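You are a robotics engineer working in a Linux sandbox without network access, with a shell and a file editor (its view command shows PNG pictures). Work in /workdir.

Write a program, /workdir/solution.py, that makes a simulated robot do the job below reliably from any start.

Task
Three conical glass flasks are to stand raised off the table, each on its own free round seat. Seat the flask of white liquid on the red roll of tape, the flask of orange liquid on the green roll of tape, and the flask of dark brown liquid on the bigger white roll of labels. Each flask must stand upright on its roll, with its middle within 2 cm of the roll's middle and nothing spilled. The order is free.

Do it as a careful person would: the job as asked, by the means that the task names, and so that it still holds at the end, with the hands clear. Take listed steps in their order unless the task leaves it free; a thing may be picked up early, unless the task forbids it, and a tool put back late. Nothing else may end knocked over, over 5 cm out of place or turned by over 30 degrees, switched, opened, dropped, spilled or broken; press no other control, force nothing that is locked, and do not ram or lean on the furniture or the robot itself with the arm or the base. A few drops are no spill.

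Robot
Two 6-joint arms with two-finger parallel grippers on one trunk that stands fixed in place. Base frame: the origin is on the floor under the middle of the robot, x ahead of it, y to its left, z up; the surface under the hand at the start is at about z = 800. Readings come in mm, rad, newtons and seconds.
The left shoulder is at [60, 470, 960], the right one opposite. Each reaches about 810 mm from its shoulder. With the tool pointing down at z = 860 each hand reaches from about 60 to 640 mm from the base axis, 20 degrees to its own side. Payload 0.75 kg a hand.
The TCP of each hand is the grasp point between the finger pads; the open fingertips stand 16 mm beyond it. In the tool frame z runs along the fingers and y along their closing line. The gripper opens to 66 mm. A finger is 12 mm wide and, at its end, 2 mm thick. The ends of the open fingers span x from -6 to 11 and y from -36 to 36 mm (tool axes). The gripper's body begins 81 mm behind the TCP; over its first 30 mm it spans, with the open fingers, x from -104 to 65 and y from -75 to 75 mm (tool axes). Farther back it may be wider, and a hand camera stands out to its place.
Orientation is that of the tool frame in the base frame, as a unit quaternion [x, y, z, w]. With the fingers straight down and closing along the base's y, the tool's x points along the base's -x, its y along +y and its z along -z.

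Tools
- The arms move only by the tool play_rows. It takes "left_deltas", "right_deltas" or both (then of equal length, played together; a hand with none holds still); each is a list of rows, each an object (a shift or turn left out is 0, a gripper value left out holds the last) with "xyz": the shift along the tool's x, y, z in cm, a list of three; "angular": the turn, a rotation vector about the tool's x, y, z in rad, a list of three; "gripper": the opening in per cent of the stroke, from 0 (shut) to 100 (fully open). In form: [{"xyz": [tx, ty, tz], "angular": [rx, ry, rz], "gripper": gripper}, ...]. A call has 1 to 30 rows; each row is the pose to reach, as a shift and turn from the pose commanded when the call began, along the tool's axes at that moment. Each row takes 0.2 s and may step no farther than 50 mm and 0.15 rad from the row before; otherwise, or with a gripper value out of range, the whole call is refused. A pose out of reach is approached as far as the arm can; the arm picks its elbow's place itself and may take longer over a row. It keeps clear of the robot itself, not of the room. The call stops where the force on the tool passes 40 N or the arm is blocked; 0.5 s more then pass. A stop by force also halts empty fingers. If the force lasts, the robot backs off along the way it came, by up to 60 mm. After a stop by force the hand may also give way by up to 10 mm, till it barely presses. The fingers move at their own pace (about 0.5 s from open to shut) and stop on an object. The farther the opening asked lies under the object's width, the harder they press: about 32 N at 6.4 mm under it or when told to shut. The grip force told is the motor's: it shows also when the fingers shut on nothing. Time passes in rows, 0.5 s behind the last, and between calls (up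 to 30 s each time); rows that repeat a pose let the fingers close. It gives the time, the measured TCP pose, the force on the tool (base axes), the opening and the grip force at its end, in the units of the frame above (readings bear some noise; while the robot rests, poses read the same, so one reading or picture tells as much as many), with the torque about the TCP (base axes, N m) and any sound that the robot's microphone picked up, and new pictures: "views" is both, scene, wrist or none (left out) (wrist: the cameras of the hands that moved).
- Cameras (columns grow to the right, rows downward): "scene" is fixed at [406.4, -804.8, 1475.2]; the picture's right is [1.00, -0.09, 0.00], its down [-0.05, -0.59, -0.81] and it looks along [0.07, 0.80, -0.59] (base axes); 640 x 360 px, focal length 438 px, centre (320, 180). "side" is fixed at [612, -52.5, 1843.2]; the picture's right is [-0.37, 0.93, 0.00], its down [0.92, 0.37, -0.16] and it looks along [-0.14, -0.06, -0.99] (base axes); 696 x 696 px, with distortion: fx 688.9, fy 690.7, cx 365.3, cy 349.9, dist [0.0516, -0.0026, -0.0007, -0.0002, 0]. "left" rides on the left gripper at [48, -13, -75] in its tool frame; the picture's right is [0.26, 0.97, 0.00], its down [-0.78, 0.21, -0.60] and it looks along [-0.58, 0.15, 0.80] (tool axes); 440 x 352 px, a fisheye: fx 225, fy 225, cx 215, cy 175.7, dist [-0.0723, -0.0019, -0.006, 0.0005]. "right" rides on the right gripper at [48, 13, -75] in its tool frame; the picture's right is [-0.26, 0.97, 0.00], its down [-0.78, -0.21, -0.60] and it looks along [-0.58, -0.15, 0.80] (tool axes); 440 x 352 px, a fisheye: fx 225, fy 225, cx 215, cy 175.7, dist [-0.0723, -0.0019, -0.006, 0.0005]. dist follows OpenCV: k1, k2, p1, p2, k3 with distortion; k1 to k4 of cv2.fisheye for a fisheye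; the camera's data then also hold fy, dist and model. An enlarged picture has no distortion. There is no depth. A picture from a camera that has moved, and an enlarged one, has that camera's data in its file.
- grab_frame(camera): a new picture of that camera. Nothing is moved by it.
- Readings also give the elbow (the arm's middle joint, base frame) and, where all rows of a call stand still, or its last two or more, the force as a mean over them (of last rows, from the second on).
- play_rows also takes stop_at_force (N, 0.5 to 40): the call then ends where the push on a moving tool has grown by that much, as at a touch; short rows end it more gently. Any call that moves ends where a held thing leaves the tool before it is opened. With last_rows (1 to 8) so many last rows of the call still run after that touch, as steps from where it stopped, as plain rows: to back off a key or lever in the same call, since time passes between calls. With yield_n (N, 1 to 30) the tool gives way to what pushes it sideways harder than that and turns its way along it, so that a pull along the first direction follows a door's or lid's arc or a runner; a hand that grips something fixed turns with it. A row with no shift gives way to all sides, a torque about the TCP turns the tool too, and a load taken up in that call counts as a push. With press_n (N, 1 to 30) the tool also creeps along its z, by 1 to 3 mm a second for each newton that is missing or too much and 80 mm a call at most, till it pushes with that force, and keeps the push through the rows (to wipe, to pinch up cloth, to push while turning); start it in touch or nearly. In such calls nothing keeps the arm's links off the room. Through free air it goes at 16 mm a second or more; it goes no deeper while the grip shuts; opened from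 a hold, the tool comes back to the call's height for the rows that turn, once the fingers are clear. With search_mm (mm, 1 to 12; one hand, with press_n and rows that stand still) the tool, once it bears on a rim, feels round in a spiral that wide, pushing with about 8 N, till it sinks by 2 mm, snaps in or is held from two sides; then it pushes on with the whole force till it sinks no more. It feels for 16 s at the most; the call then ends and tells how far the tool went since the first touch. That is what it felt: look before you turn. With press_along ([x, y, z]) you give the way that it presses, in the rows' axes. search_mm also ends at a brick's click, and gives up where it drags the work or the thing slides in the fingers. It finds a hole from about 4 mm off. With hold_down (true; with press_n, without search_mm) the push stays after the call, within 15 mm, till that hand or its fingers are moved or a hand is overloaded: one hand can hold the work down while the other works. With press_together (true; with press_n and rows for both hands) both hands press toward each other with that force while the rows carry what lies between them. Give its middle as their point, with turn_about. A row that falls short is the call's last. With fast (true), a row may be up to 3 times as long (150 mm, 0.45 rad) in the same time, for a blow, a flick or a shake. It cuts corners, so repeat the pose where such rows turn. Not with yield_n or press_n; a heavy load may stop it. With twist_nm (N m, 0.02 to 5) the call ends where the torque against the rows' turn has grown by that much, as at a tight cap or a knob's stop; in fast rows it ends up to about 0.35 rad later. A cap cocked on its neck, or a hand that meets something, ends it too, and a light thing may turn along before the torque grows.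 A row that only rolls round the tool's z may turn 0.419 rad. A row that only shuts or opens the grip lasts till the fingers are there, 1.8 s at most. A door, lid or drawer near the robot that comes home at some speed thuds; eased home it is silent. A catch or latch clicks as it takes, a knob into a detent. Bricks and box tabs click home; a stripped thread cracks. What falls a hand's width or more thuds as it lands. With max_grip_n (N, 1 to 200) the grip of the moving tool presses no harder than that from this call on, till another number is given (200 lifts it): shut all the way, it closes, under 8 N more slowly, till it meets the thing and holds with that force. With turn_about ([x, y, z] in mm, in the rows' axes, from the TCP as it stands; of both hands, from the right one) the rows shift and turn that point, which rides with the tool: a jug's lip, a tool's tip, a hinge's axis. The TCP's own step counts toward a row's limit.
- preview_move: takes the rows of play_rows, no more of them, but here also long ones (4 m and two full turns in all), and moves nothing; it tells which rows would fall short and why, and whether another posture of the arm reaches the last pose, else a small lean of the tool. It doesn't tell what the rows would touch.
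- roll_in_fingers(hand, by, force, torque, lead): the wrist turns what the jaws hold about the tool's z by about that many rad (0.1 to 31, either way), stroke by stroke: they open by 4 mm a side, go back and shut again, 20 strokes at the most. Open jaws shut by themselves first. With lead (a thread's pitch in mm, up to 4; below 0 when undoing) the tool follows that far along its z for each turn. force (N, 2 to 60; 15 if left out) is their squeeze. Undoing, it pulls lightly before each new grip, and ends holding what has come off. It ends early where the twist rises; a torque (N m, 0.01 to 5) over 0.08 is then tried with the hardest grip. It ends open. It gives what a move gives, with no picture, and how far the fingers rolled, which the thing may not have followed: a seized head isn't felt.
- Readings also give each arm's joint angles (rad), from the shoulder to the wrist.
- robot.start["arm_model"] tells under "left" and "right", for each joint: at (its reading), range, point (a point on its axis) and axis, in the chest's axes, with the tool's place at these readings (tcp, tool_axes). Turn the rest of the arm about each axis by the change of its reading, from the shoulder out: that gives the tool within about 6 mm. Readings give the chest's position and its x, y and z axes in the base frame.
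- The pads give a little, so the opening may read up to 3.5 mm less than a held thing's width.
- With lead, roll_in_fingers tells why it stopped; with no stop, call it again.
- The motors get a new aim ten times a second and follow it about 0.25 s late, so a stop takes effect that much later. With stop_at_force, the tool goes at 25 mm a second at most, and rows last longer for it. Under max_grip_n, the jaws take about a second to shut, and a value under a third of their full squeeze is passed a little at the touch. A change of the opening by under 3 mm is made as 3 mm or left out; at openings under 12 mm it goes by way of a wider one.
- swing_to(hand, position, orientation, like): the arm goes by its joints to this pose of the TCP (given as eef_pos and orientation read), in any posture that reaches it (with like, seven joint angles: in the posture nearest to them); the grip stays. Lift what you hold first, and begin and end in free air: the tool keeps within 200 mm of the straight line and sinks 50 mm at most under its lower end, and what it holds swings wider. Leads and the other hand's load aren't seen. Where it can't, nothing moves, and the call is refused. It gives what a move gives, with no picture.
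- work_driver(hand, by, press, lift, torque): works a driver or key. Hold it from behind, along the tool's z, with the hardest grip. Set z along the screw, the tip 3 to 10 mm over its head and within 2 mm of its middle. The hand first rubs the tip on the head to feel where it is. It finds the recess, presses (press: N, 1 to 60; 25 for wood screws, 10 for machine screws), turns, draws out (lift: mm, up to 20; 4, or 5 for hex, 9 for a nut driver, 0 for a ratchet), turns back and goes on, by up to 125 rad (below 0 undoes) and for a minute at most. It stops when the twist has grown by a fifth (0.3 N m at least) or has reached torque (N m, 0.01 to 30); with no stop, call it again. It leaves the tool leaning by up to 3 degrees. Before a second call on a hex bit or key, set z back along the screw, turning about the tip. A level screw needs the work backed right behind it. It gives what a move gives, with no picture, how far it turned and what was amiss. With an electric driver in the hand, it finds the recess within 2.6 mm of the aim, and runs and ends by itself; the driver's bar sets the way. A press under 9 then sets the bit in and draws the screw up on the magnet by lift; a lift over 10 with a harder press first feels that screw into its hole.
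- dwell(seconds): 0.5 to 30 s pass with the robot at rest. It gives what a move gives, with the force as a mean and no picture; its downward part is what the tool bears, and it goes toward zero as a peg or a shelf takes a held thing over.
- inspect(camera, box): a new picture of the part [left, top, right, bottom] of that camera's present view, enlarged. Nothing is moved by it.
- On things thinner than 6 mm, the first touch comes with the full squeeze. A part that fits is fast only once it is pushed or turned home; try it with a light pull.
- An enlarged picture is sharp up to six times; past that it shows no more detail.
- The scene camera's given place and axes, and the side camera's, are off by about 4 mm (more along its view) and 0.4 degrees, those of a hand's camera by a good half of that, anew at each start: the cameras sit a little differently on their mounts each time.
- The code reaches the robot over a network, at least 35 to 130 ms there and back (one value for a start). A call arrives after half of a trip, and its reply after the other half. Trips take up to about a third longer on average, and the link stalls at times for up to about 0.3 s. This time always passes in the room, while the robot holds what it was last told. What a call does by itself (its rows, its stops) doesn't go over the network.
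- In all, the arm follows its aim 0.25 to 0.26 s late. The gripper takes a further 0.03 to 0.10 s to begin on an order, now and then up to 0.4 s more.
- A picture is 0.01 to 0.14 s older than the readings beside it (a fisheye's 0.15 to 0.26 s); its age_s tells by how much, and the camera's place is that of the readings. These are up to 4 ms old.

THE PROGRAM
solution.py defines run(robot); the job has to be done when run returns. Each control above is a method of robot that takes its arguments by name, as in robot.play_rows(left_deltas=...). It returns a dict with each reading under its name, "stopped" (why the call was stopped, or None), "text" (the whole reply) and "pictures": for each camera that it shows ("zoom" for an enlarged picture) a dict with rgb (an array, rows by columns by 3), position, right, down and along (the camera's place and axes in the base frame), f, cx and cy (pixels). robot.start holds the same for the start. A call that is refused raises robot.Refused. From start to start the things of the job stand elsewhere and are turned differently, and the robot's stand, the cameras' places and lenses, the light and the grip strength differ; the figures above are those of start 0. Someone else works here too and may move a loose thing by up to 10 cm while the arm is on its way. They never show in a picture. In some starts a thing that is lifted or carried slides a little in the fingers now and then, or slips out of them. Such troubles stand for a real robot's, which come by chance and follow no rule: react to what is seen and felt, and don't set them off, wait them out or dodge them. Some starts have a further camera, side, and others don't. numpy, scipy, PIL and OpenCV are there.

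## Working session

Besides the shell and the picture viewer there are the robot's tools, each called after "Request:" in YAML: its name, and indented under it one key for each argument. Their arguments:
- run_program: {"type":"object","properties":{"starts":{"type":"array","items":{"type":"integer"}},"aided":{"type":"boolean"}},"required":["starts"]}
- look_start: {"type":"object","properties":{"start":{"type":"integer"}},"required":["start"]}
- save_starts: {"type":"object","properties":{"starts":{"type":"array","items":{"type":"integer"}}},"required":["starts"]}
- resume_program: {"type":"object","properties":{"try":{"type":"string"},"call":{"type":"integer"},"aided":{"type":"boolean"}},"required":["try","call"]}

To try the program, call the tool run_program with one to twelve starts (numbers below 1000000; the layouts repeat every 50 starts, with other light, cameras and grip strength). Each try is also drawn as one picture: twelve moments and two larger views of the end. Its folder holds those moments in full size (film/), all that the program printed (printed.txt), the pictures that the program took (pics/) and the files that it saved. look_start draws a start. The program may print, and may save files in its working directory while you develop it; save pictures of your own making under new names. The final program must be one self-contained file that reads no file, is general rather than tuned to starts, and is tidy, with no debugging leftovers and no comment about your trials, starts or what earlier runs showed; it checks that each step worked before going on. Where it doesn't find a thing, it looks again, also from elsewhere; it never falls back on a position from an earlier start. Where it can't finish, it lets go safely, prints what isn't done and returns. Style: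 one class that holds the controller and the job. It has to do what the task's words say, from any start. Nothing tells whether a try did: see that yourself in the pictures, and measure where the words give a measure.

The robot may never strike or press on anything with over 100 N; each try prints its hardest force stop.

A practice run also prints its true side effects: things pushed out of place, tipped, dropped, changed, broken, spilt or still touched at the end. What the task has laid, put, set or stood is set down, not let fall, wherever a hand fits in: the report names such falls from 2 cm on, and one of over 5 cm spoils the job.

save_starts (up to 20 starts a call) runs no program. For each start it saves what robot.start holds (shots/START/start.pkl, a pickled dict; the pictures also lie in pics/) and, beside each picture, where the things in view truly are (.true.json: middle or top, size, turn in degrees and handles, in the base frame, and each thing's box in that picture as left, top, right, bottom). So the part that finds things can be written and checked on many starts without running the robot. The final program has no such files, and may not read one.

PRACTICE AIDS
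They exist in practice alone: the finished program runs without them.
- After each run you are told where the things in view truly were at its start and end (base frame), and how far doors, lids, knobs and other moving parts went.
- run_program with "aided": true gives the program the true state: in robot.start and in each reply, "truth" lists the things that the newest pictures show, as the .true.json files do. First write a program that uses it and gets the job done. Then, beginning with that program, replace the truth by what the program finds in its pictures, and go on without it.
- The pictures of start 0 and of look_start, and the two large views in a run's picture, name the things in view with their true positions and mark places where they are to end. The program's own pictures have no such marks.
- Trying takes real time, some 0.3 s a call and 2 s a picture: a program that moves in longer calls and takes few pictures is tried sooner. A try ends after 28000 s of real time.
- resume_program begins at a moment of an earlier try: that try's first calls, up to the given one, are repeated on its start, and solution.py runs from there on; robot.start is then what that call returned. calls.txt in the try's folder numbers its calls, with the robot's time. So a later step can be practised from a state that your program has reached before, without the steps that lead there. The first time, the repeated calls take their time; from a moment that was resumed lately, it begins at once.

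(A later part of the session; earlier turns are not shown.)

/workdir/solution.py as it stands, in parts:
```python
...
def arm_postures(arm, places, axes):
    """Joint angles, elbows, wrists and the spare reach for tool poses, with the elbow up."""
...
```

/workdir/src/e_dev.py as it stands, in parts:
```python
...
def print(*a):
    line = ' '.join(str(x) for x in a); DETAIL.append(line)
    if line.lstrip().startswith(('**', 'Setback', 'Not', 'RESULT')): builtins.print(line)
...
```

Request:
run_program:
  starts: [8801,8806,8810,8814,8819,8823,8828,8833,8836,8839,8843,8847]
  aided: false

```text
start 8801: the program ran to its end; ended at 138 s after 163 calls; force stops 0; side effects: none; picture: runs/034_start8801/film.png
truly, at the start (base frame, mm): conical flask middle [420.0, 150.0, 872.0], turned -180.0 degrees; insulating tape middle [470.0, 267.0, 809.0], turned 112.0 degrees; conical flask middle [420.0, 0.0, 872.0], turned -180.0 degrees; insulating tape middle [581.0, 24.0, 809.0], turned -67.0 degrees; conical flask middle [420.0, -150.0, 872.0], turned -180.0 degrees; label roll middle [551.0, -288.0, 820.0], turned -76.0 degrees; pliers middle [550.0, -428.0, 808.0], turned -5.0 degrees
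truly, at the end (base frame, mm): conical flask middle [470.0, 267.0, 891.0], turned -165.0 degrees; insulating tape middle [471.0, 266.0, 809.0], turned 113.0 degrees; conical flask middle [580.0, 24.0, 891.0], turned 174.0 degrees; insulating tape middle [582.0, 24.0, 809.0], turned -66.0 degrees; conical flask middle [553.0, -287.0, 912.0], turned 159.0 degrees; label roll middle [551.0, -288.0, 820.0], turned -76.0 degrees; cross screwdriver middle [550.0, -500.0, 815.0], turned -170.0 degrees; pliers middle [550.0, -428.0, 808.0], turned -5.0 degrees
All three flasks are seated.

start 8806: the program ran to its end; ended at 177 s after 211 calls; force stops 0; side effects: none; picture: runs/034_start8806/film.png
truly, at the start (base frame, mm): conical flask middle [420.0, 50.0, 872.0], turned -180.0 degrees; insulating tape middle [660.0, 151.0, 809.0], turned 94.0 degrees; conical flask middle [420.0, -100.0, 872.0], turned -180.0 degrees; insulating tape middle [531.0, 35.0, 809.0], turned -2.0 degrees; conical flask middle [420.0, -250.0, 872.0], turned -180.0 degrees; label roll middle [674.0, -191.0, 820.0], turned 1.0 degrees; pliers middle [550.0, -528.0, 808.0], turned -5.0 degrees
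truly, at the end (base frame, mm): conical flask middle [656.0, 153.0, 891.0], turned -170.0 degrees; insulating tape middle [658.0, 152.0, 809.0], turned 93.0 degrees; conical flask middle [532.0, 36.0, 891.0], turned -151.0 degrees; insulating tape middle [531.0, 34.0, 809.0], turned -3.0 degrees; conical flask middle [674.0, -192.0, 912.0], turned -175.0 degrees; label roll middle [674.0, -191.0, 820.0], turned 1.0 degrees; pliers middle [550.0, -528.0, 808.0], turned -5.0 degrees; cross screwdriver middle [550.0, -600.0, 815.0], turned -170.0 degrees; sponge middle [450.0, 790.0, 816.0]
Setback of the left hand: stopped in row 2 (left hand): the held thing left the tool; the commanded pose is now the measured one
All three flasks are seated.

start 8810: the program ran to its end; ended at 132 s after 167 calls; force stops 0; side effects: none; picture: runs/034_start8810/film.png
truly, at the start (base frame, mm): conical flask middle [420.0, 150.0, 872.0], turned 180.0 degrees; insulating tape middle [503.0, 250.0, 809.0], turned 34.0 degrees; conical flask middle [420.0, 0.0, 872.0], turned 180.0 degrees; insulating tape middle [532.0, 131.0, 809.0], turned -15.0 degrees; conical flask middle [420.0, -150.0, 872.0], turned 180.0 degrees; label roll middle [615.0, -178.0, 820.0], turned 130.0 degrees; pliers middle [550.0, -428.0, 808.0], turned -5.0 degrees
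truly, at the end (base frame, mm): conical flask middle [504.0, 251.0, 891.0], turned -165.0 degrees; insulating tape middle [505.0, 249.0, 809.0], turned 34.0 degrees; conical flask middle [531.0, 127.0, 891.0], turned -159.0 degrees; insulating tape middle [531.0, 132.0, 809.0], turned -14.0 degrees; conical flask middle [615.0, -179.0, 912.0], turned 165.0 degrees; label roll middle [615.0, -178.0, 820.0], turned 130.0 degrees; cross screwdriver middle [550.0, -500.0, 815.0], turned -170.0 degrees; pliers middle [550.0, -428.0, 808.0], turned -5.0 degrees
All three flasks are seated.

start 8814: the program ran to its end; ended at 136 s after 166 calls; force stops 0; side effects: none; picture: runs/034_start8814/film.png
truly, at the start (base frame, mm): conical flask middle [420.0, 200.0, 872.0], turned -180.0 degrees; insulating tape middle [518.0, 317.0, 809.0], turned 56.0 degrees; conical flask middle [420.0, 50.0, 872.0], turned -180.0 degrees; insulating tape middle [592.0, 64.0, 809.0], turned -130.0 degrees; conical flask middle [420.0, -100.0, 872.0], turned -180.0 degrees; label roll middle [611.0, -156.0, 820.0], turned 60.0 degrees
truly, at the end (base frame, mm): conical flask middle [516.0, 321.0, 891.0], turned -161.0 degrees; insulating tape middle [518.0, 317.0, 809.0], turned 57.0 degrees; conical flask middle [592.0, 66.0, 891.0], turned 179.0 degrees; insulating tape middle [591.0, 64.0, 809.0], turned -131.0 degrees; conical flask middle [613.0, -157.0, 912.0], turned 164.0 degrees; label roll middle [611.0, -156.0, 820.0], turned 60.0 degrees; cross screwdriver middle [550.0, -450.0, 815.0], turned -170.0 degrees; pliers middle [550.0, -378.0, 808.0], turned -5.0 degrees
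All three flasks are seated.

start 8819: the program ran to its end; ended at 144 s after 165 calls; force stops 0; side effects: none; picture: runs/034_start8819/film.png
truly, at the start (base frame, mm): conical flask middle [420.0, 150.0, 872.0], turned 180.0 degrees; insulating tape middle [622.0, 151.0, 809.0], turned -10.0 degrees; conical flask middle [420.0, 0.0, 872.0], turned 180.0 degrees; insulating tape middle [602.0, 53.0, 809.0], turned 3.0 degrees; conical flask middle [420.0, -150.0, 872.0], turned 180.0 degrees; label roll middle [546.0, -65.0, 820.0], turned 133.0 degrees; pliers middle [550.0, -428.0, 808.0], turned -5.0 degrees
truly, at the end (base frame, mm): conical flask middle [624.0, 149.0, 891.0], turned -168.0 degrees; insulating tape middle [623.0, 150.0, 809.0], turned -10.0 degrees; conical flask middle [599.0, 52.0, 891.0], turned -165.0 degrees; insulating tape middle [601.0, 54.0, 809.0], turned 3.0 degrees; conical flask middle [544.0, -66.0, 912.0], turned 178.0 degrees; label roll middle [546.0, -65.0, 820.0], turned 133.0 degrees; cross screwdriver middle [550.0, -500.0, 815.0], turned -170.0 degrees; pliers middle [550.0, -428.0, 808.0], turned -5.0 degrees
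All three flasks are seated.

start 8823: the program ran to its end; ended at 135 s after 162 calls; force stops 0; side effects: none; picture: runs/034_start8823/film.png
truly, at the start (base frame, mm): conical flask middle [420.0, 150.0, 872.0], turned -180.0 degrees; insulating tape middle [643.0, 208.0, 809.0], turned 24.0 degrees; conical flask middle [420.0, 0.0, 872.0], turned -180.0 degrees; insulating tape middle [558.0, -62.0, 809.0], turned 136.0 degrees; conical flask middle [420.0, -150.0, 872.0], turned -180.0 degrees; label roll middle [608.0, -243.0, 820.0], turned 24.0 degrees; pliers middle [550.0, -428.0, 808.0], turned -5.0 degrees
truly, at the end (base frame, mm): conical flask middle [643.0, 208.0, 891.0], turned -164.0 degrees; conical flask middle [557.0, -62.0, 891.0], turned 166.0 degrees; insulating tape middle [560.0, -59.0, 809.0], turned 135.0 degrees; conical flask middle [605.0, -247.0, 912.0], turned 160.0 degrees; label roll middle [608.0, -243.0, 820.0], turned 24.0 degrees; cross screwdriver middle [550.0, -500.0, 815.0], turned -170.0 degrees; pliers middle [550.0, -428.0, 808.0], turned -5.0 degrees
All three flasks are seated.

start 8828: the program ran to its end; ended at 132 s after 168 calls; force stops 0; side effects: none; picture: runs/034_start8828/film.png
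truly, at the start (base frame, mm): conical flask middle [420.0, 150.0, 872.0], turned -180.0 degrees; insulating tape middle [645.0, 222.0, 809.0], turned -103.0 degrees; conical flask middle [420.0, 0.0, 872.0], turned -180.0 degrees; insulating tape middle [652.0, 64.0, 809.0], turned -58.0 degrees; conical flask middle [420.0, -150.0, 872.0], turned -180.0 degrees; label roll middle [674.0, -115.0, 820.0], turned 73.0 degrees
truly, at the end (base frame, mm): conical flask middle [645.0, 222.0, 891.0], turned -156.0 degrees; insulating tape middle [645.0, 221.0, 809.0], turned -102.0 degrees; conical flask middle [652.0, 64.0, 891.0], turned 174.0 degrees; conical flask middle [675.0, -110.0, 912.0], turned -171.0 degrees; label roll middle [674.0, -115.0, 820.0], turned 73.0 degrees; cross screwdriver middle [550.0, -500.0, 815.0], turned -170.0 degrees; pliers middle [550.0, -428.0, 808.0], turned -5.0 degrees
All three flasks are seated.

start 8833: the program ran to its end; ended at 196 s after 240 calls; force stops 0; side effects: none; picture: runs/034_start8833/film.png
truly, at the start (base frame, mm): conical flask middle [420.0, 100.0, 872.0], turned 180.0 degrees; insulating tape middle [548.0, 182.0, 809.0], turned 154.0 degrees; conical flask middle [420.0, -50.0, 872.0], turned 180.0 degrees; insulating tape middle [528.0, -141.0, 809.0], turned -146.0 degrees; conical flask middle [420.0, -200.0, 872.0], turned 180.0 degrees; label roll middle [529.0, -342.0, 820.0], turned -47.0 degrees; pliers middle [550.0, -478.0, 808.0], turned -5.0 degrees
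truly, at the end (base frame, mm): conical flask middle [546.0, 182.0, 891.0], turned -160.0 degrees; conical flask middle [529.0, -139.0, 891.0], turned 157.0 degrees; insulating tape middle [527.0, -141.0, 809.0], turned -146.0 degrees; conical flask middle [529.0, -340.0, 912.0], turned 157.0 degrees; label roll middle [529.0, -342.0, 820.0], turned -47.0 degrees; pliers middle [550.0, -478.0, 808.0], turned -5.0 degrees; cross screwdriver middle [550.0, -550.0, 815.0], turned -170.0 degrees; sponge middle [450.0, 840.0, 816.0]
Setback of the left hand: the flask has slid in the fingers
Setback of the right hand: the flask has slid in the fingers
All three flasks are seated.

start 8836: the program ran to its end; ended at 201 s after 261 calls; force stops 3, the hardest at 40 N; side effects: none; picture: runs/034_start8836/film.png
truly, at the start (base frame, mm): conical flask middle [420.0, 150.0, 872.0], turned -180.0 degrees; insulating tape middle [598.0, 193.0, 809.0], turned -108.0 degrees; conical flask middle [420.0, 0.0, 872.0], turned -180.0 degrees; insulating tape middle [584.0, 56.0, 809.0], turned 144.0 degrees; conical flask middle [420.0, -150.0, 872.0], turned -180.0 degrees; label roll middle [531.0, -62.0, 820.0], turned 0.0 degrees; pliers middle [550.0, -428.0, 808.0], turned -5.0 degrees
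truly, at the end (base frame, mm): conical flask middle [595.0, 193.0, 891.0], turned -167.0 degrees; conical flask middle [579.0, 51.0, 891.0], turned -166.0 degrees; insulating tape middle [581.0, 54.0, 809.0], turned 144.0 degrees; conical flask middle [532.0, -63.0, 912.0], turned -179.0 degrees; label roll middle [531.0, -62.0, 820.0], turned 0.0 degrees; cross screwdriver middle [550.0, -500.0, 815.0], turned -170.0 degrees; pliers middle [550.0, -428.0, 808.0], turned -5.0 degrees
Setback of the right hand: stopped in row 1 (right hand): the force on the tool passed its limit at 40 N (the readings are from after the stop); the commanded pose is now the measured one
Setback of the right hand: stopped in row 6 (right hand): the force on the tool passed its limit at 40 N (the readings are from after the stop); the commanded pose is now the measured one
Setback of the right hand: stopped in row 5 (right hand): the force on the tool passed its limit at 40 N (the readings are from after the stop); the commanded pose is now the measured one
All three flasks are seated.

start 8839: the program ran to its end; ended at 129 s after 173 calls; force stops 0; side effects: none; picture: runs/034_start8839/film.png
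truly, at the start (base frame, mm): conical flask middle [470.0, 200.0, 872.0], turned 180.0 degrees; insulating tape middle [581.0, 150.0, 809.0], turned 52.0 degrees; conical flask middle [470.0, 50.0, 872.0], turned 180.0 degrees; insulating tape middle [614.0, 5.0, 809.0], turned 36.0 degrees; conical flask middle [470.0, -100.0, 872.0], turned 180.0 degrees; label roll middle [608.0, -150.0, 820.0], turned -164.0 degrees; sponge middle [500.0, 940.0, 816.0]
truly, at the end (base frame, mm): conical flask middle [581.0, 151.0, 891.0], turned -178.0 degrees; insulating tape middle [582.0, 150.0, 809.0], turned 52.0 degrees; conical flask middle [615.0, 2.0, 891.0], turned -169.0 degrees; insulating tape middle [615.0, 5.0, 809.0], turned 37.0 degrees; conical flask middle [609.0, -153.0, 912.0], turned 168.0 degrees; label roll middle [608.0, -150.0, 820.0], turned -164.0 degrees; cross screwdriver middle [600.0, -450.0, 815.0], turned -170.0 degrees; pliers middle [600.0, -378.0, 808.0], turned -5.0 degrees
All three flasks are seated.

start 8843: the program ran to its end; ended at 146 s after 166 calls; force stops 0; side effects: none; picture: runs/034_start8843/film.png
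truly, at the start (base frame, mm): conical flask middle [420.0, 100.0, 872.0], turned 180.0 degrees; insulating tape middle [612.0, 91.0, 809.0], turned 118.0 degrees; conical flask middle [420.0, -50.0, 872.0], turned 180.0 degrees; insulating tape middle [517.0, 19.0, 809.0], turned 93.0 degrees; conical flask middle [420.0, -200.0, 872.0], turned 180.0 degrees; label roll middle [656.0, -225.0, 820.0], turned 112.0 degrees
truly, at the end (base frame, mm): conical flask middle [611.0, 93.0, 891.0], turned -175.0 degrees; insulating tape middle [613.0, 91.0, 809.0], turned 118.0 degrees; conical flask middle [517.0, 16.0, 891.0], turned -170.0 degrees; insulating tape middle [518.0, 17.0, 809.0], turned 93.0 degrees; conical flask middle [658.0, -228.0, 912.0], turned 171.0 degrees; label roll middle [656.0, -225.0, 820.0], turned 112.0 degrees; pliers middle [550.0, -478.0, 808.0], turned -5.0 degrees; cross screwdriver middle [550.0, -550.0, 815.0], turned -170.0 degrees; sponge middle [450.0, 840.0, 816.0]
All three flasks are seated.

start 8847: the program ran to its end; ended at 132 s after 166 calls; force stops 0; side effects: none; picture: runs/034_start8847/film.png
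truly, at the start (base frame, mm): conical flask middle [420.0, 50.0, 872.0], turned 180.0 degrees; insulating tape middle [561.0, 192.0, 809.0], turned -84.0 degrees; conical flask middle [420.0, -100.0, 872.0], turned 180.0 degrees; insulating tape middle [637.0, -110.0, 809.0], turned -162.0 degrees; conical flask middle [420.0, -250.0, 872.0], turned 180.0 degrees; label roll middle [563.0, -317.0, 820.0], turned 2.0 degrees; pliers middle [550.0, -528.0, 808.0], turned -5.0 degrees
truly, at the end (base frame, mm): conical flask middle [557.0, 192.0, 891.0], turned -164.0 degrees; insulating tape middle [560.0, 194.0, 809.0], turned -84.0 degrees; conical flask middle [636.0, -113.0, 891.0], turned 174.0 degrees; insulating tape middle [637.0, -110.0, 809.0], turned -162.0 degrees; conical flask middle [562.0, -319.0, 912.0], turned 164.0 degrees; label roll middle [563.0, -317.0, 820.0], turned 2.0 degrees; pliers middle [550.0, -528.0, 808.0], turned -5.0 degrees; cross screwdriver middle [550.0, -600.0, 815.0], turned -170.0 degrees
All three flasks are seated.
```

View /workdir/runs/034_start8836/film.png

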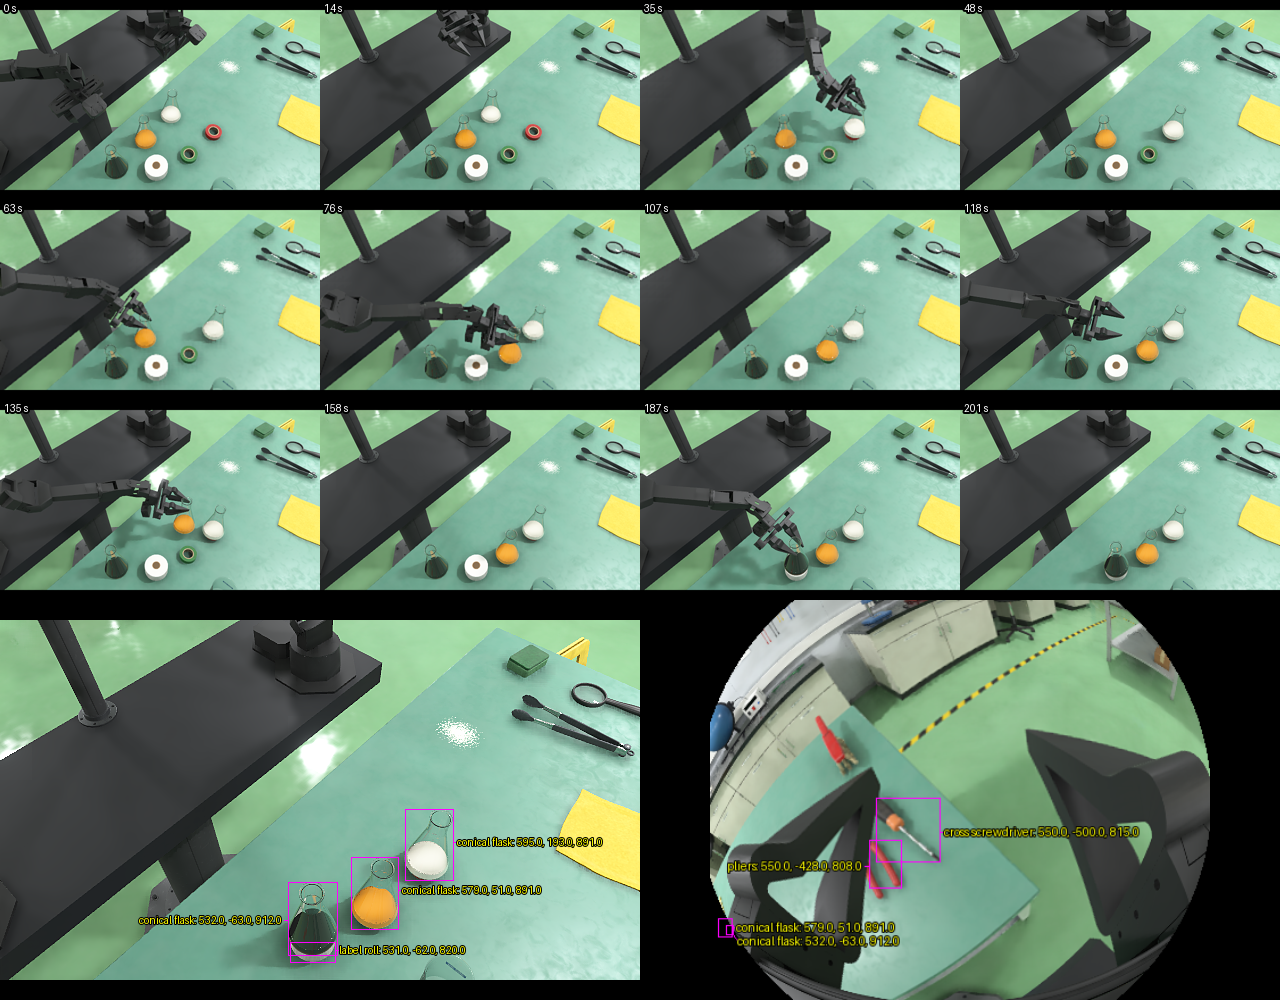

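View /workdir/runs/034_start8806/film.png

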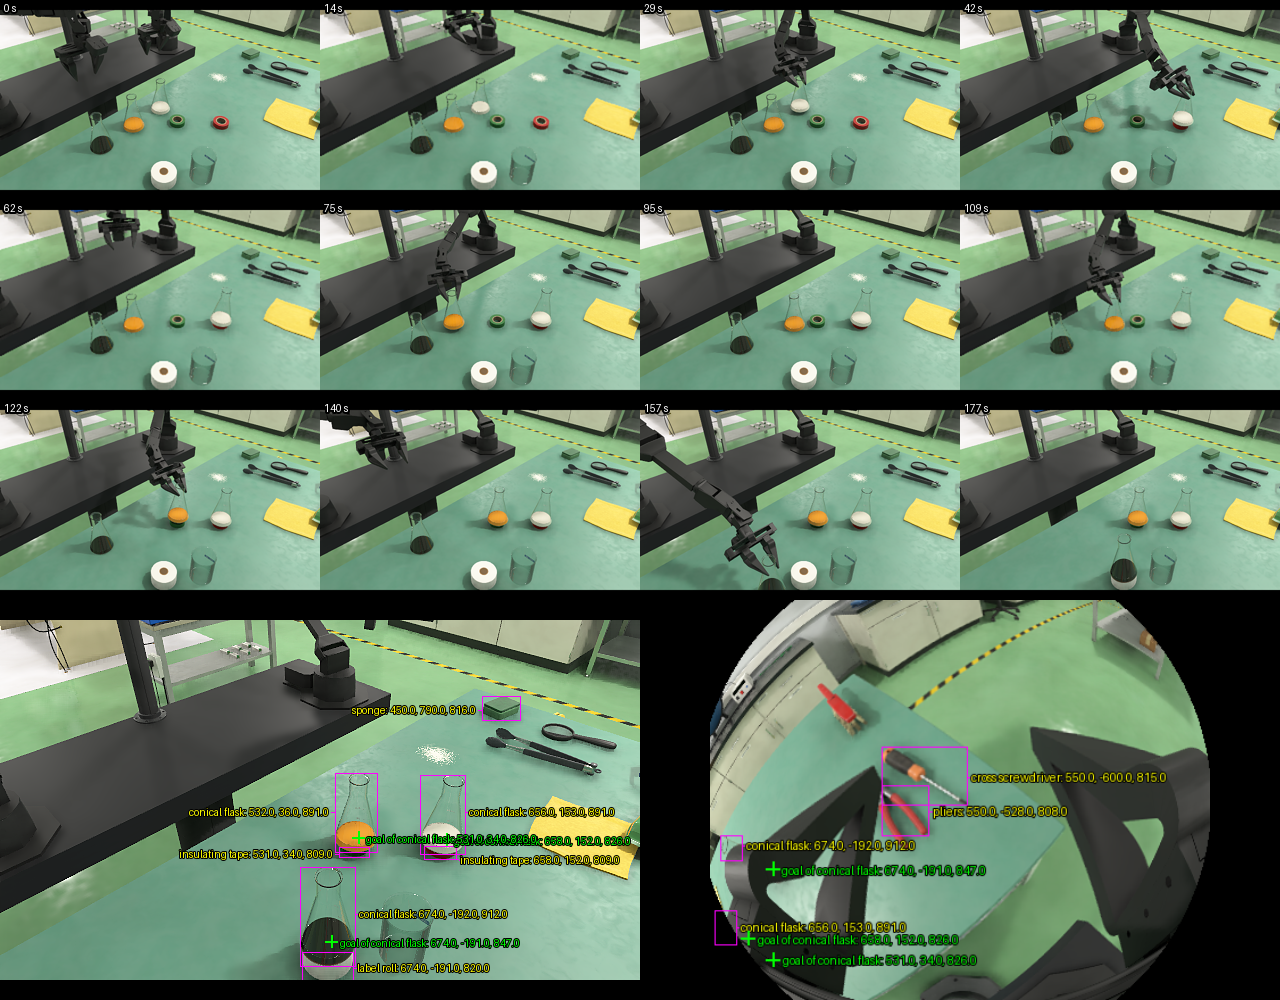

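```bash
cd /workdir && cut -c1-220 runs/034_start8836/calls.txt | sed -n 1,270p | grep -n -i -B4 -A4 "stop\|force" | head -120; echo; head -20 runs/034_start8836/calls.txt | cut -c1-300; ls runs/034_start8836/pics | wc -l; ls src
```

```text
1 1.5 s swing_to
2 3.8 s swing_to
3 5.5 s swing_to
4 7.8 s swing_to
5 7.9 s grab_frame
6 8.0 s grab_frame
7 8.9 s grab_frame
8 9.0 s grab_frame
9 10.6 s swing_to
10 13.7 s play_rows
11 13.8 s grab_frame
12 13.8 s grab_frame
13 14.2 s grab_frame
14 16.9 s play_rows
15 16.9 s grab_frame
16 17.0 s grab_frame
17 17.4 s grab_frame
18 19.2 s play_rows
19 19.3 s grab_frame
20 21.0 s play_rows
256
a_head.py
aided.py
b_geom.py
c_vis.py
c_vis_old.py
d_job.py
e_dev.py
f_fine.py
```

```bash
cd /workdir && cat build.sh; cat src/e_dev.py; sed -n 85,150p runs/034_start8836/calls.txt | tr '\n' ';'; ls runs/034_start8836/pics | sed -n 150,256p | grep png | tr '\n' ' '; ls runs/034_start8836/film
```

```text
#!/bin/sh
# ./build.sh [dev|noside] [slip|move]
cat src/a_head.py src/b_geom.py src/c_vis.py src/d_job.py > solution.py
[ -n "$1" ] && cat src/e_dev.py >> solution.py
[ "$1" = noside ] && sed -i 's/^NO_SIDE = False/NO_SIDE = True/' solution.py
[ -n "$2" ] && sed -i "s/^INJECT = ''/INJECT = '$2'/" solution.py
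python -m py_compile solution.py


# ---- dev only
import pickle, time
from scipy.optimize import linear_sum_assignment
np.set_printoptions(precision=1, suppress=True, linewidth=220)
NO_SIDE = False
INJECT = ''
RNG = np.random.default_rng()
import builtins
DETAIL = []; LEADS = []
def print(*a):
    line = ' '.join(str(x) for x in a); DETAIL.append(line)
    if line.lstrip().startswith(('**', 'Setback', 'Not', 'RESULT')): builtins.print(line)
KIND = {'conical flask': ['dark', 'orange', 'white'], 'insulating tape': ['green', 'red'], 'label roll': ['label']}
class Spy:
    def __init__(self, robot):
        self.r = robot; self.start = robot.start; self.Refused = robot.Refused; self.T = {}; self.tilt = {}; self.job = None; self.clock = 0; self.log = []; self.other = {}
        self.fresh = set()
        self.note(robot.start)
    def note(self, rep):
        self.clock = rep.get('clock', self.clock); j = self.job
        th = rep.get('truth') or []
        for kind, names in KIND.items():
            ts = [t for t in th if t['name'] == kind]
            if not ts: continue
            feet = []
            for t in ts:
                c = np.array(t['centre'], float); feet.append(np.array([c[0], c[1], c[2] - (72 if 'flask' in kind else t['size'][2] / 2)]))
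            if names[0] not in self.T:
                if len(ts) == len(names):
                    for n, f in zip(names, sorted(feet, key=lambda f: f[1])): self.T[n] = f
                continue
            ref = [j.foot() if j and j.held == n else self.T[n] for n in names]
            D = np.array([[np.sqrt(apart(a, b)) for a in ref] for b in feet])
            for i, k in zip(*linear_sum_assignment(D)):
                n = names[k]
                if j and n != j.held and n != getattr(j, 'just', None) and np.linalg.norm(self.T[n] - feet[i]) > 6:
                    print(f'  ** MOVED {n} {self.T[n]} -> {feet[i]} tilt {ts[i]["tilt"]} t {self.clock} tcp {j.read_pose()[0]} dist {np.linalg.norm(j.read_pose()[0] - self.T[n]):.0f} held {j.held}')
                self.T[n] = feet[i]; self.tilt[n] = ts[i]['tilt']; self.fresh.add(n)
        for t in th:
            if t['name'] not in KIND and 'centre' in t:
                o = self.other.setdefault(t['name'], t['centre'])
                if np.linalg.norm(np.subtract(o, t['centre'])) > 4: print('  ** OTHER MOVED', t['name'], o, t['centre'], self.clock); self.other[t['name']] = t['centre']
    def __getattr__(self, name):
        def call(**kw):
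            rep = getattr(self.r, name)(**kw); self.note(rep); j = self.job
            if name in ('grab_frame', 'inspect'):
                self.log.append(dict(cam=kw['camera'], pic=next(iter(rep['pictures'].values())), hand=j.hand, read=j.read_pose(), skew={k: v.copy() for k, v in j.skew.items()},
                                     places=dict(j.places), T=dict(self.T), tilt=dict(self.tilt), held=j.held, hang=j.hang, upright=j.upright, clock=self.clock, stage=j.stage))
            else:
                self.fresh = set()
                odd = [(k, rep[k]) for k in rep if k not in self.start and k not in ('pictures', 'truth') and 'allow a turn' not in k and 'mean force' not in k and 'so far' not in k]
                if rep['stopped'] or odd: print('  ** STOP', self.clock, str(rep['stopped'])[:60], [o for o in odd if 'stopped' not in o[0]])
            return rep
        return call
class Dev(FlaskSeater):
    stage = ''
    def err(self, n):
        return self.places[n] - self.robot.T[n] if n in self.robot.T and n in self.places else None
    def plan(self, flasks):
        if INJECT == 'move' and flasks and len(flasks) not in self.injected:
            self.injected += (len(flasks),); f = super().plan(flasks)[0]; n = RNG.choice([f, SEAT_OF[f]])
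            for _ in range(99):
                q = self.places[n] + RNG.uniform(20, 100) * ahead(RNG.uniform(0, 7))
                if least_gap(q, self.obstacles(n), 42, 100) > 15 and 380 < q[0] < 700: self.places[n] = q; print('  ** INJECT move', n, q - self.robot.T[n]); break
        t = time.process_time(); p = super().plan(flasks); self.just = None
        print('MAP', ' '.join(f'{n}{self.places[n].round()}' + (f'e{self.err(n)[:2].round()}' if self.robot.T else '') for n in self.places).replace('.', ''))
        if p: print('PLAN', p[0], p[1], 'pitch', round(np.degrees(p[2])), 'head', round(np.degrees(bearing([0, 0], p[3][:, 2]))), 't', self.robot.clock, 'cpu %.1f' % (time.process_time() - t))
        return p
    def survey(self, views):
        m = super().survey(views)
        if m and not self.held: print('  missing', m)
        self.last_missing = m
        return m
    def look(self, doubt):
        self.stage = 'look'; v, feet = super().look(doubt); s = self.skew[self.hand]
        print(f'  look {doubt:.0f} rot', np.degrees(s[:3]), 'shift', s[3:], ' '.join(f'{n}:{apart(f, self.places[n]):.0f}' for n, f in feet.items()))
        self.stage = ''
        return v, feet
    def settle(self, pose, tol, check=None):
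        self.errs = []; self.quiet = True
        try: super().settle(pose, tol, check)
        finally: self.quiet = False; print('  settle', *self.errs)
    quiet = False
    def glide(self, poses, step=15.0):
        q0 = np.array(self.reading[self.hand + '_joint angles']); l0 = self.lead()
        super().glide(poses, step)
        LEADS.append(dict(hand=self.hand, q0=q0, q=np.array(self.reading[self.hand + '_joint angles']), l0=l0, lead=self.lead(), held=self.held, step=step, stage=self.stage, err=self.pose()[0] - poses[-1][0], slack=self.slack[self.hand].copy()))
        e = self.pose()[0] - poses[-1][0]
        if self.quiet: self.errs.append(e)
        elif self.stage == 'down': self.zs.append(self.foot()[2])
        elif step <= 15: print('  glide', e)
    def measure_hold(self):
        h0 = self.hang; out = super().measure_hold(); self.just = self.held
        neck = self.hang + GRIP_HEIGHT * self.upright
        if np.linalg.norm(h0 - self.hang) > 7: print('  ** SLID', self.held, self.hang - h0, 't', self.robot.clock)
        print('  hold w', self.reading[self.hand + '_gripper_width'], 'neck', neck, 'NO RIM' if h0 is self.hang else '', 'slid %.1f' % np.linalg.norm(h0 - self.hang), 'foot', self.foot(), 't', self.robot.clock, *(('zerr %.1f' % (self.foot() - self.robot.T[self.held])[2], 'tilt', self.robot.tilt[self.held]) if self.held in self.robot.fresh else ()))
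        return out
    def moved_since(self, places):
        m = super().moved_since(places)
        for n in m: print('  ** MAP JUMP', n, places[n], '->', self.places[n], 'err', self.err(n), 't', self.robot.clock)
        return m
    injected = ()
    def play(self, aims, **extra):
        if self.inject is not None and not extra:
            k, self.inject = self.inject, None; (start, frame) = self.aim
            w = self.reading[self.hand + '_gripper_width']
            aims = list(aims); first = max(len(aims) + k, 0); last = first + 2
            aims += [aims[-1]] * (last + 2 - len(aims))
            rows = [{"xyz": (frame.T @ (p - start) / 10).tolist(), "angular": (frame.T @ turn_between(frame, a)).tolist(), 'gripper': (w + 4) / .66 if first <= i < last else 0} for i, (p, a) in enumerate(aims)]
            self.reading = self.robot.play_rows(**{self.hand + "_deltas": rows})
            if self.reading['stopped']: self.aim = self.read_pose(); raise RuntimeError(self.reading['stopped'])
            self.aim = aims[-1]; return
        super().play(aims, **extra)
    inject = None
    def bring(self, foot, axes, tolerance=6.0):
        d = apart(foot, self.goal(self.held, self.places)); n = self.injected.count(self.held)
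        if INJECT == 'slip' and n == 0 and (tolerance == 10 and RNG.random() < 0.85 or d < 1):
            self.injected += (self.held,); self.inject = int(RNG.choice([-2, -1, -1, 0])); print('  ** INJECT slip', self.held, 'to', round(d), 'row', self.inject, 't', self.robot.clock)
        super().bring(foot, axes, tolerance)
    def unseated(self, missing):
        return [f for f in super().unseated(missing) if INJECT != 'slip' or f == 'dark']
    def state(self, tag, h):
        if not self.robot.T: return
        self.robot.grab_frame(camera=self.fixed[0]); T = self.robot.T
        print('  **', tag, h, 'off', round(apart(T[h], T[SEAT_OF[h]])), 'z', round(T[h][2] - self.seat_top(h)[2]), 'tilt', self.robot.tilt[h], 'w', self.reading[self.hand + '_gripper_width'], 'slide %.1f' % (-self.hang @ self.upright - GRIP_HEIGHT), 'held', self.held, 't', self.robot.clock)
    def push_home(self):
        h = self.held; self.state('push begins', h)
        try: super().push_home()
        finally: self.state('push ends', h)
    def watch(self):
        f0 = self.foot(); out = super().watch(); T = self.robot.T; s = SEAT_OF[self.held]
        print('    follow', out, self.foot() - f0, 'missing', self.last_missing or '', *(('rel err', self.foot() - T[self.held] - self.err(s), 'tilt', self.robot.tilt[self.held]) if self.held in self.robot.fresh else ()))
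        return out
    def lower(self, level):
        self.zs = []; self.stage = 'down'
        try: super().lower(level)
        finally: self.stage = ''; print('  down', np.array(self.zs) - level, 'xy', (self.foot() - self.seat_top(self.held))[:2])
def run(robot):
    spy = Spy(robot); job = Dev(spy); spy.job = job
    if NO_SIDE: job.fixed = ['scene']
    try: job.run()
    finally:
        pickle.dump(spy.log, open('log.pkl', 'wb')); pickle.dump(LEADS, open('leads.pkl', 'wb'))
        if spy.T: print('RESULT', *[f'{f}: {apart(spy.T[f], spy.T[s]):.0f} (est {apart(job.places[f], job.places[s]):.0f}) z {spy.T[f][2] - 800:.0f} tilt {spy.tilt[f]};' for f, s in SEAT_OF.items()], 't', spy.clock)
        open('detail.txt', 'w').write('\n'.join(DETAIL))
85 67.2 s grab_frame;86 67.3 s grab_frame;87 67.4 s grab_frame;88 69.3 s play_rows;89 69.4 s grab_frame;90 69.5 s grab_frame;91 69.5 s grab_frame;92 70.9 s play_rows;93 71.6 s play_rows;94 72.7 s play_rows;95 72.7 s grab_frame;96 74.3 s play_rows;97 74.3 s grab_frame;98 75.7 s play_rows;99 75.8 s grab_frame;100 75.8 s grab_frame;101 75.9 s grab_frame;102 77.5 s play_rows;103 78.5 s dwell;104 79.5 s dwell;105 79.6 s grab_frame;106 80.7 s play_rows;107 80.7 s grab_frame;108 81.7 s play_rows;109 81.8 s grab_frame;110 82.8 s play_rows;111 82.8 s grab_frame;112 83.6 s play_rows;113 83.6 s grab_frame;114 85.2 s play_rows;115 86.3 s dwell;116 86.3 s grab_frame;117 87.1 s play_rows;118 87.2 s grab_frame;119 88.7 s play_rows;120 89.7 s dwell;121 90.9 s play_rows;122 91.6 s play_rows;123 92.4 s play_rows;124 93.2 s play_rows;125 94.0 s play_rows;126 94.7 s play_rows;127 95.5 s play_rows;128 96.2 s play_rows;129 97.0 s play_rows;130 97.8 s play_rows;131 98.7 s play_rows;132 99.9 s play_rows;133 101.6 s play_rows;134 106.6 s play_rows;135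 106.6 s grab_frame;136 106.7 s grab_frame;137 108.9 s swing_to;138 113.2 s play_rows;139 113.2 s grab_frame;140 113.2 s grab_frame;141 113.8 s grab_frame;142 116.2 s play_rows;143 117.0 s play_rows;144 117.7 s play_rows;145 117.8 s grab_frame;146 117.8 s grab_frame;147 118.3 s grab_frame;148 120.1 s play_rows;149 120.9 s play_rows;150 120.9 s grab_frame;161_right.png 164_right.png 166_right.png 168_right.png 172_right.png 176_right.png 178_right.png 180_right.png 181_side.png 182_scene.png 184_right.png 185_side.png 186_scene.png 188_right.png 189_side.png 190_scene.png 194_right.png 196_right.png 198_right.png 200_right.png 202_right.png 205_right.png 206_side.png 207_scene.png 217_right.png 223_side.png 224_scene.png 227_side.png 228_scene.png 229_right.png 231_side.png 232_scene.png 233_right.png 236_right.png 238_right.png 240_right.png 242_right.png 244_right.png 245_side.png 246_scene.png 248_right.png 249_side.png 250_scene.png 252_right.png 253_side.png 254_scene.png 258_right.png 260_right.png 262_right.png 263_side.png 264_scene.png 272_right.png 278_side.png 279_scene.png 00_0s.png
01_14s.png
02_35s.png
03_48s.png
04_63s.png
05_76s.png
06_107s.png
07_118s.png
08_135s.png
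09_158s.png
10_187s.png
11_201s.png
```

```bash
cd /workdir && cp -r src src_v5 2>/dev/null; python - <<'E'
p='src/e_dev.py'; s=open(p).read()
if 'FORCE' not in s:
    s=s.replace("""                self.fresh = set()
                odd =""","""                self.fresh = set()
                if j and j.hand:
                    h = j.hand; pl = np.array(rep[h + '_eef_pos']); ax = Rotation.from_quat(rep[h + '_orientation']).as_matrix()
                    q, _, _, spare = arm_postures(j.arms[h], pl[None], ax[None])
                    print('      FORCE', name, h, self.clock, 'tcp', pl, 'F', np.array(rep[h + '_wrist_force']), '|F| %.0f' % np.linalg.norm(rep[h + '_wrist_force']), 'tq', rep[h + '_wrist_torque'], 'q', rep[h + '_joint angles'], 'spare %.0f' % spare[0], 'held', j.held)
                odd =""")
    open(p,'w').write(s)
E
./build.sh dev && tail -5 solution.py | cut -c1-100
```

```text
    try: job.run()
    finally:
        pickle.dump(spy.log, open('log.pkl', 'wb')); pickle.dump(LEADS, open('leads.pkl', 'wb'))
        if spy.T: print('RESULT', *[f'{f}: {apart(spy.T[f], spy.T[s]):.0f} (est {apart(job.places[f]
        open('detail.txt', 'w').write('\n'.join(DETAIL))
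```

Request:
run_program:
  starts: [8836]
  aided: true

```text
start 8836: the program ran to its end; ended at 135 s after 172 calls; force stops 0; side effects: none; picture: runs/035_start8836/film.png
truly, at the start (base frame, mm): conical flask middle [420.0, 150.0, 872.0], turned -180.0 degrees; insulating tape middle [598.0, 193.0, 809.0], turned -108.0 degrees; conical flask middle [420.0, 0.0, 872.0], turned -180.0 degrees; insulating tape middle [584.0, 56.0, 809.0], turned 144.0 degrees; conical flask middle [420.0, -150.0, 872.0], turned -180.0 degrees; label roll middle [531.0, -62.0, 820.0], turned 0.0 degrees; pliers middle [550.0, -428.0, 808.0], turned -5.0 degrees
truly, at the end (base frame, mm): conical flask middle [598.0, 195.0, 891.0], turned -165.0 degrees; insulating tape middle [599.0, 193.0, 809.0], turned -108.0 degrees; conical flask middle [582.0, 57.0, 891.0], turned -163.0 degrees; insulating tape middle [583.0, 56.0, 809.0], turned 143.0 degrees; conical flask middle [534.0, -64.0, 912.0], turned -180.0 degrees; label roll middle [531.0, -62.0, 820.0], turned 0.0 degrees; cross screwdriver middle [550.0, -500.0, 815.0], turned -170.0 degrees; pliers middle [550.0, -428.0, 808.0], turned -5.0 degrees
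RESULT white: 2 (est 2) z 19 tilt 0; orange: 1 (est 2) z 19 tilt 0; dark: 4 (est 5) z 40 tilt 0; t 134.6
```

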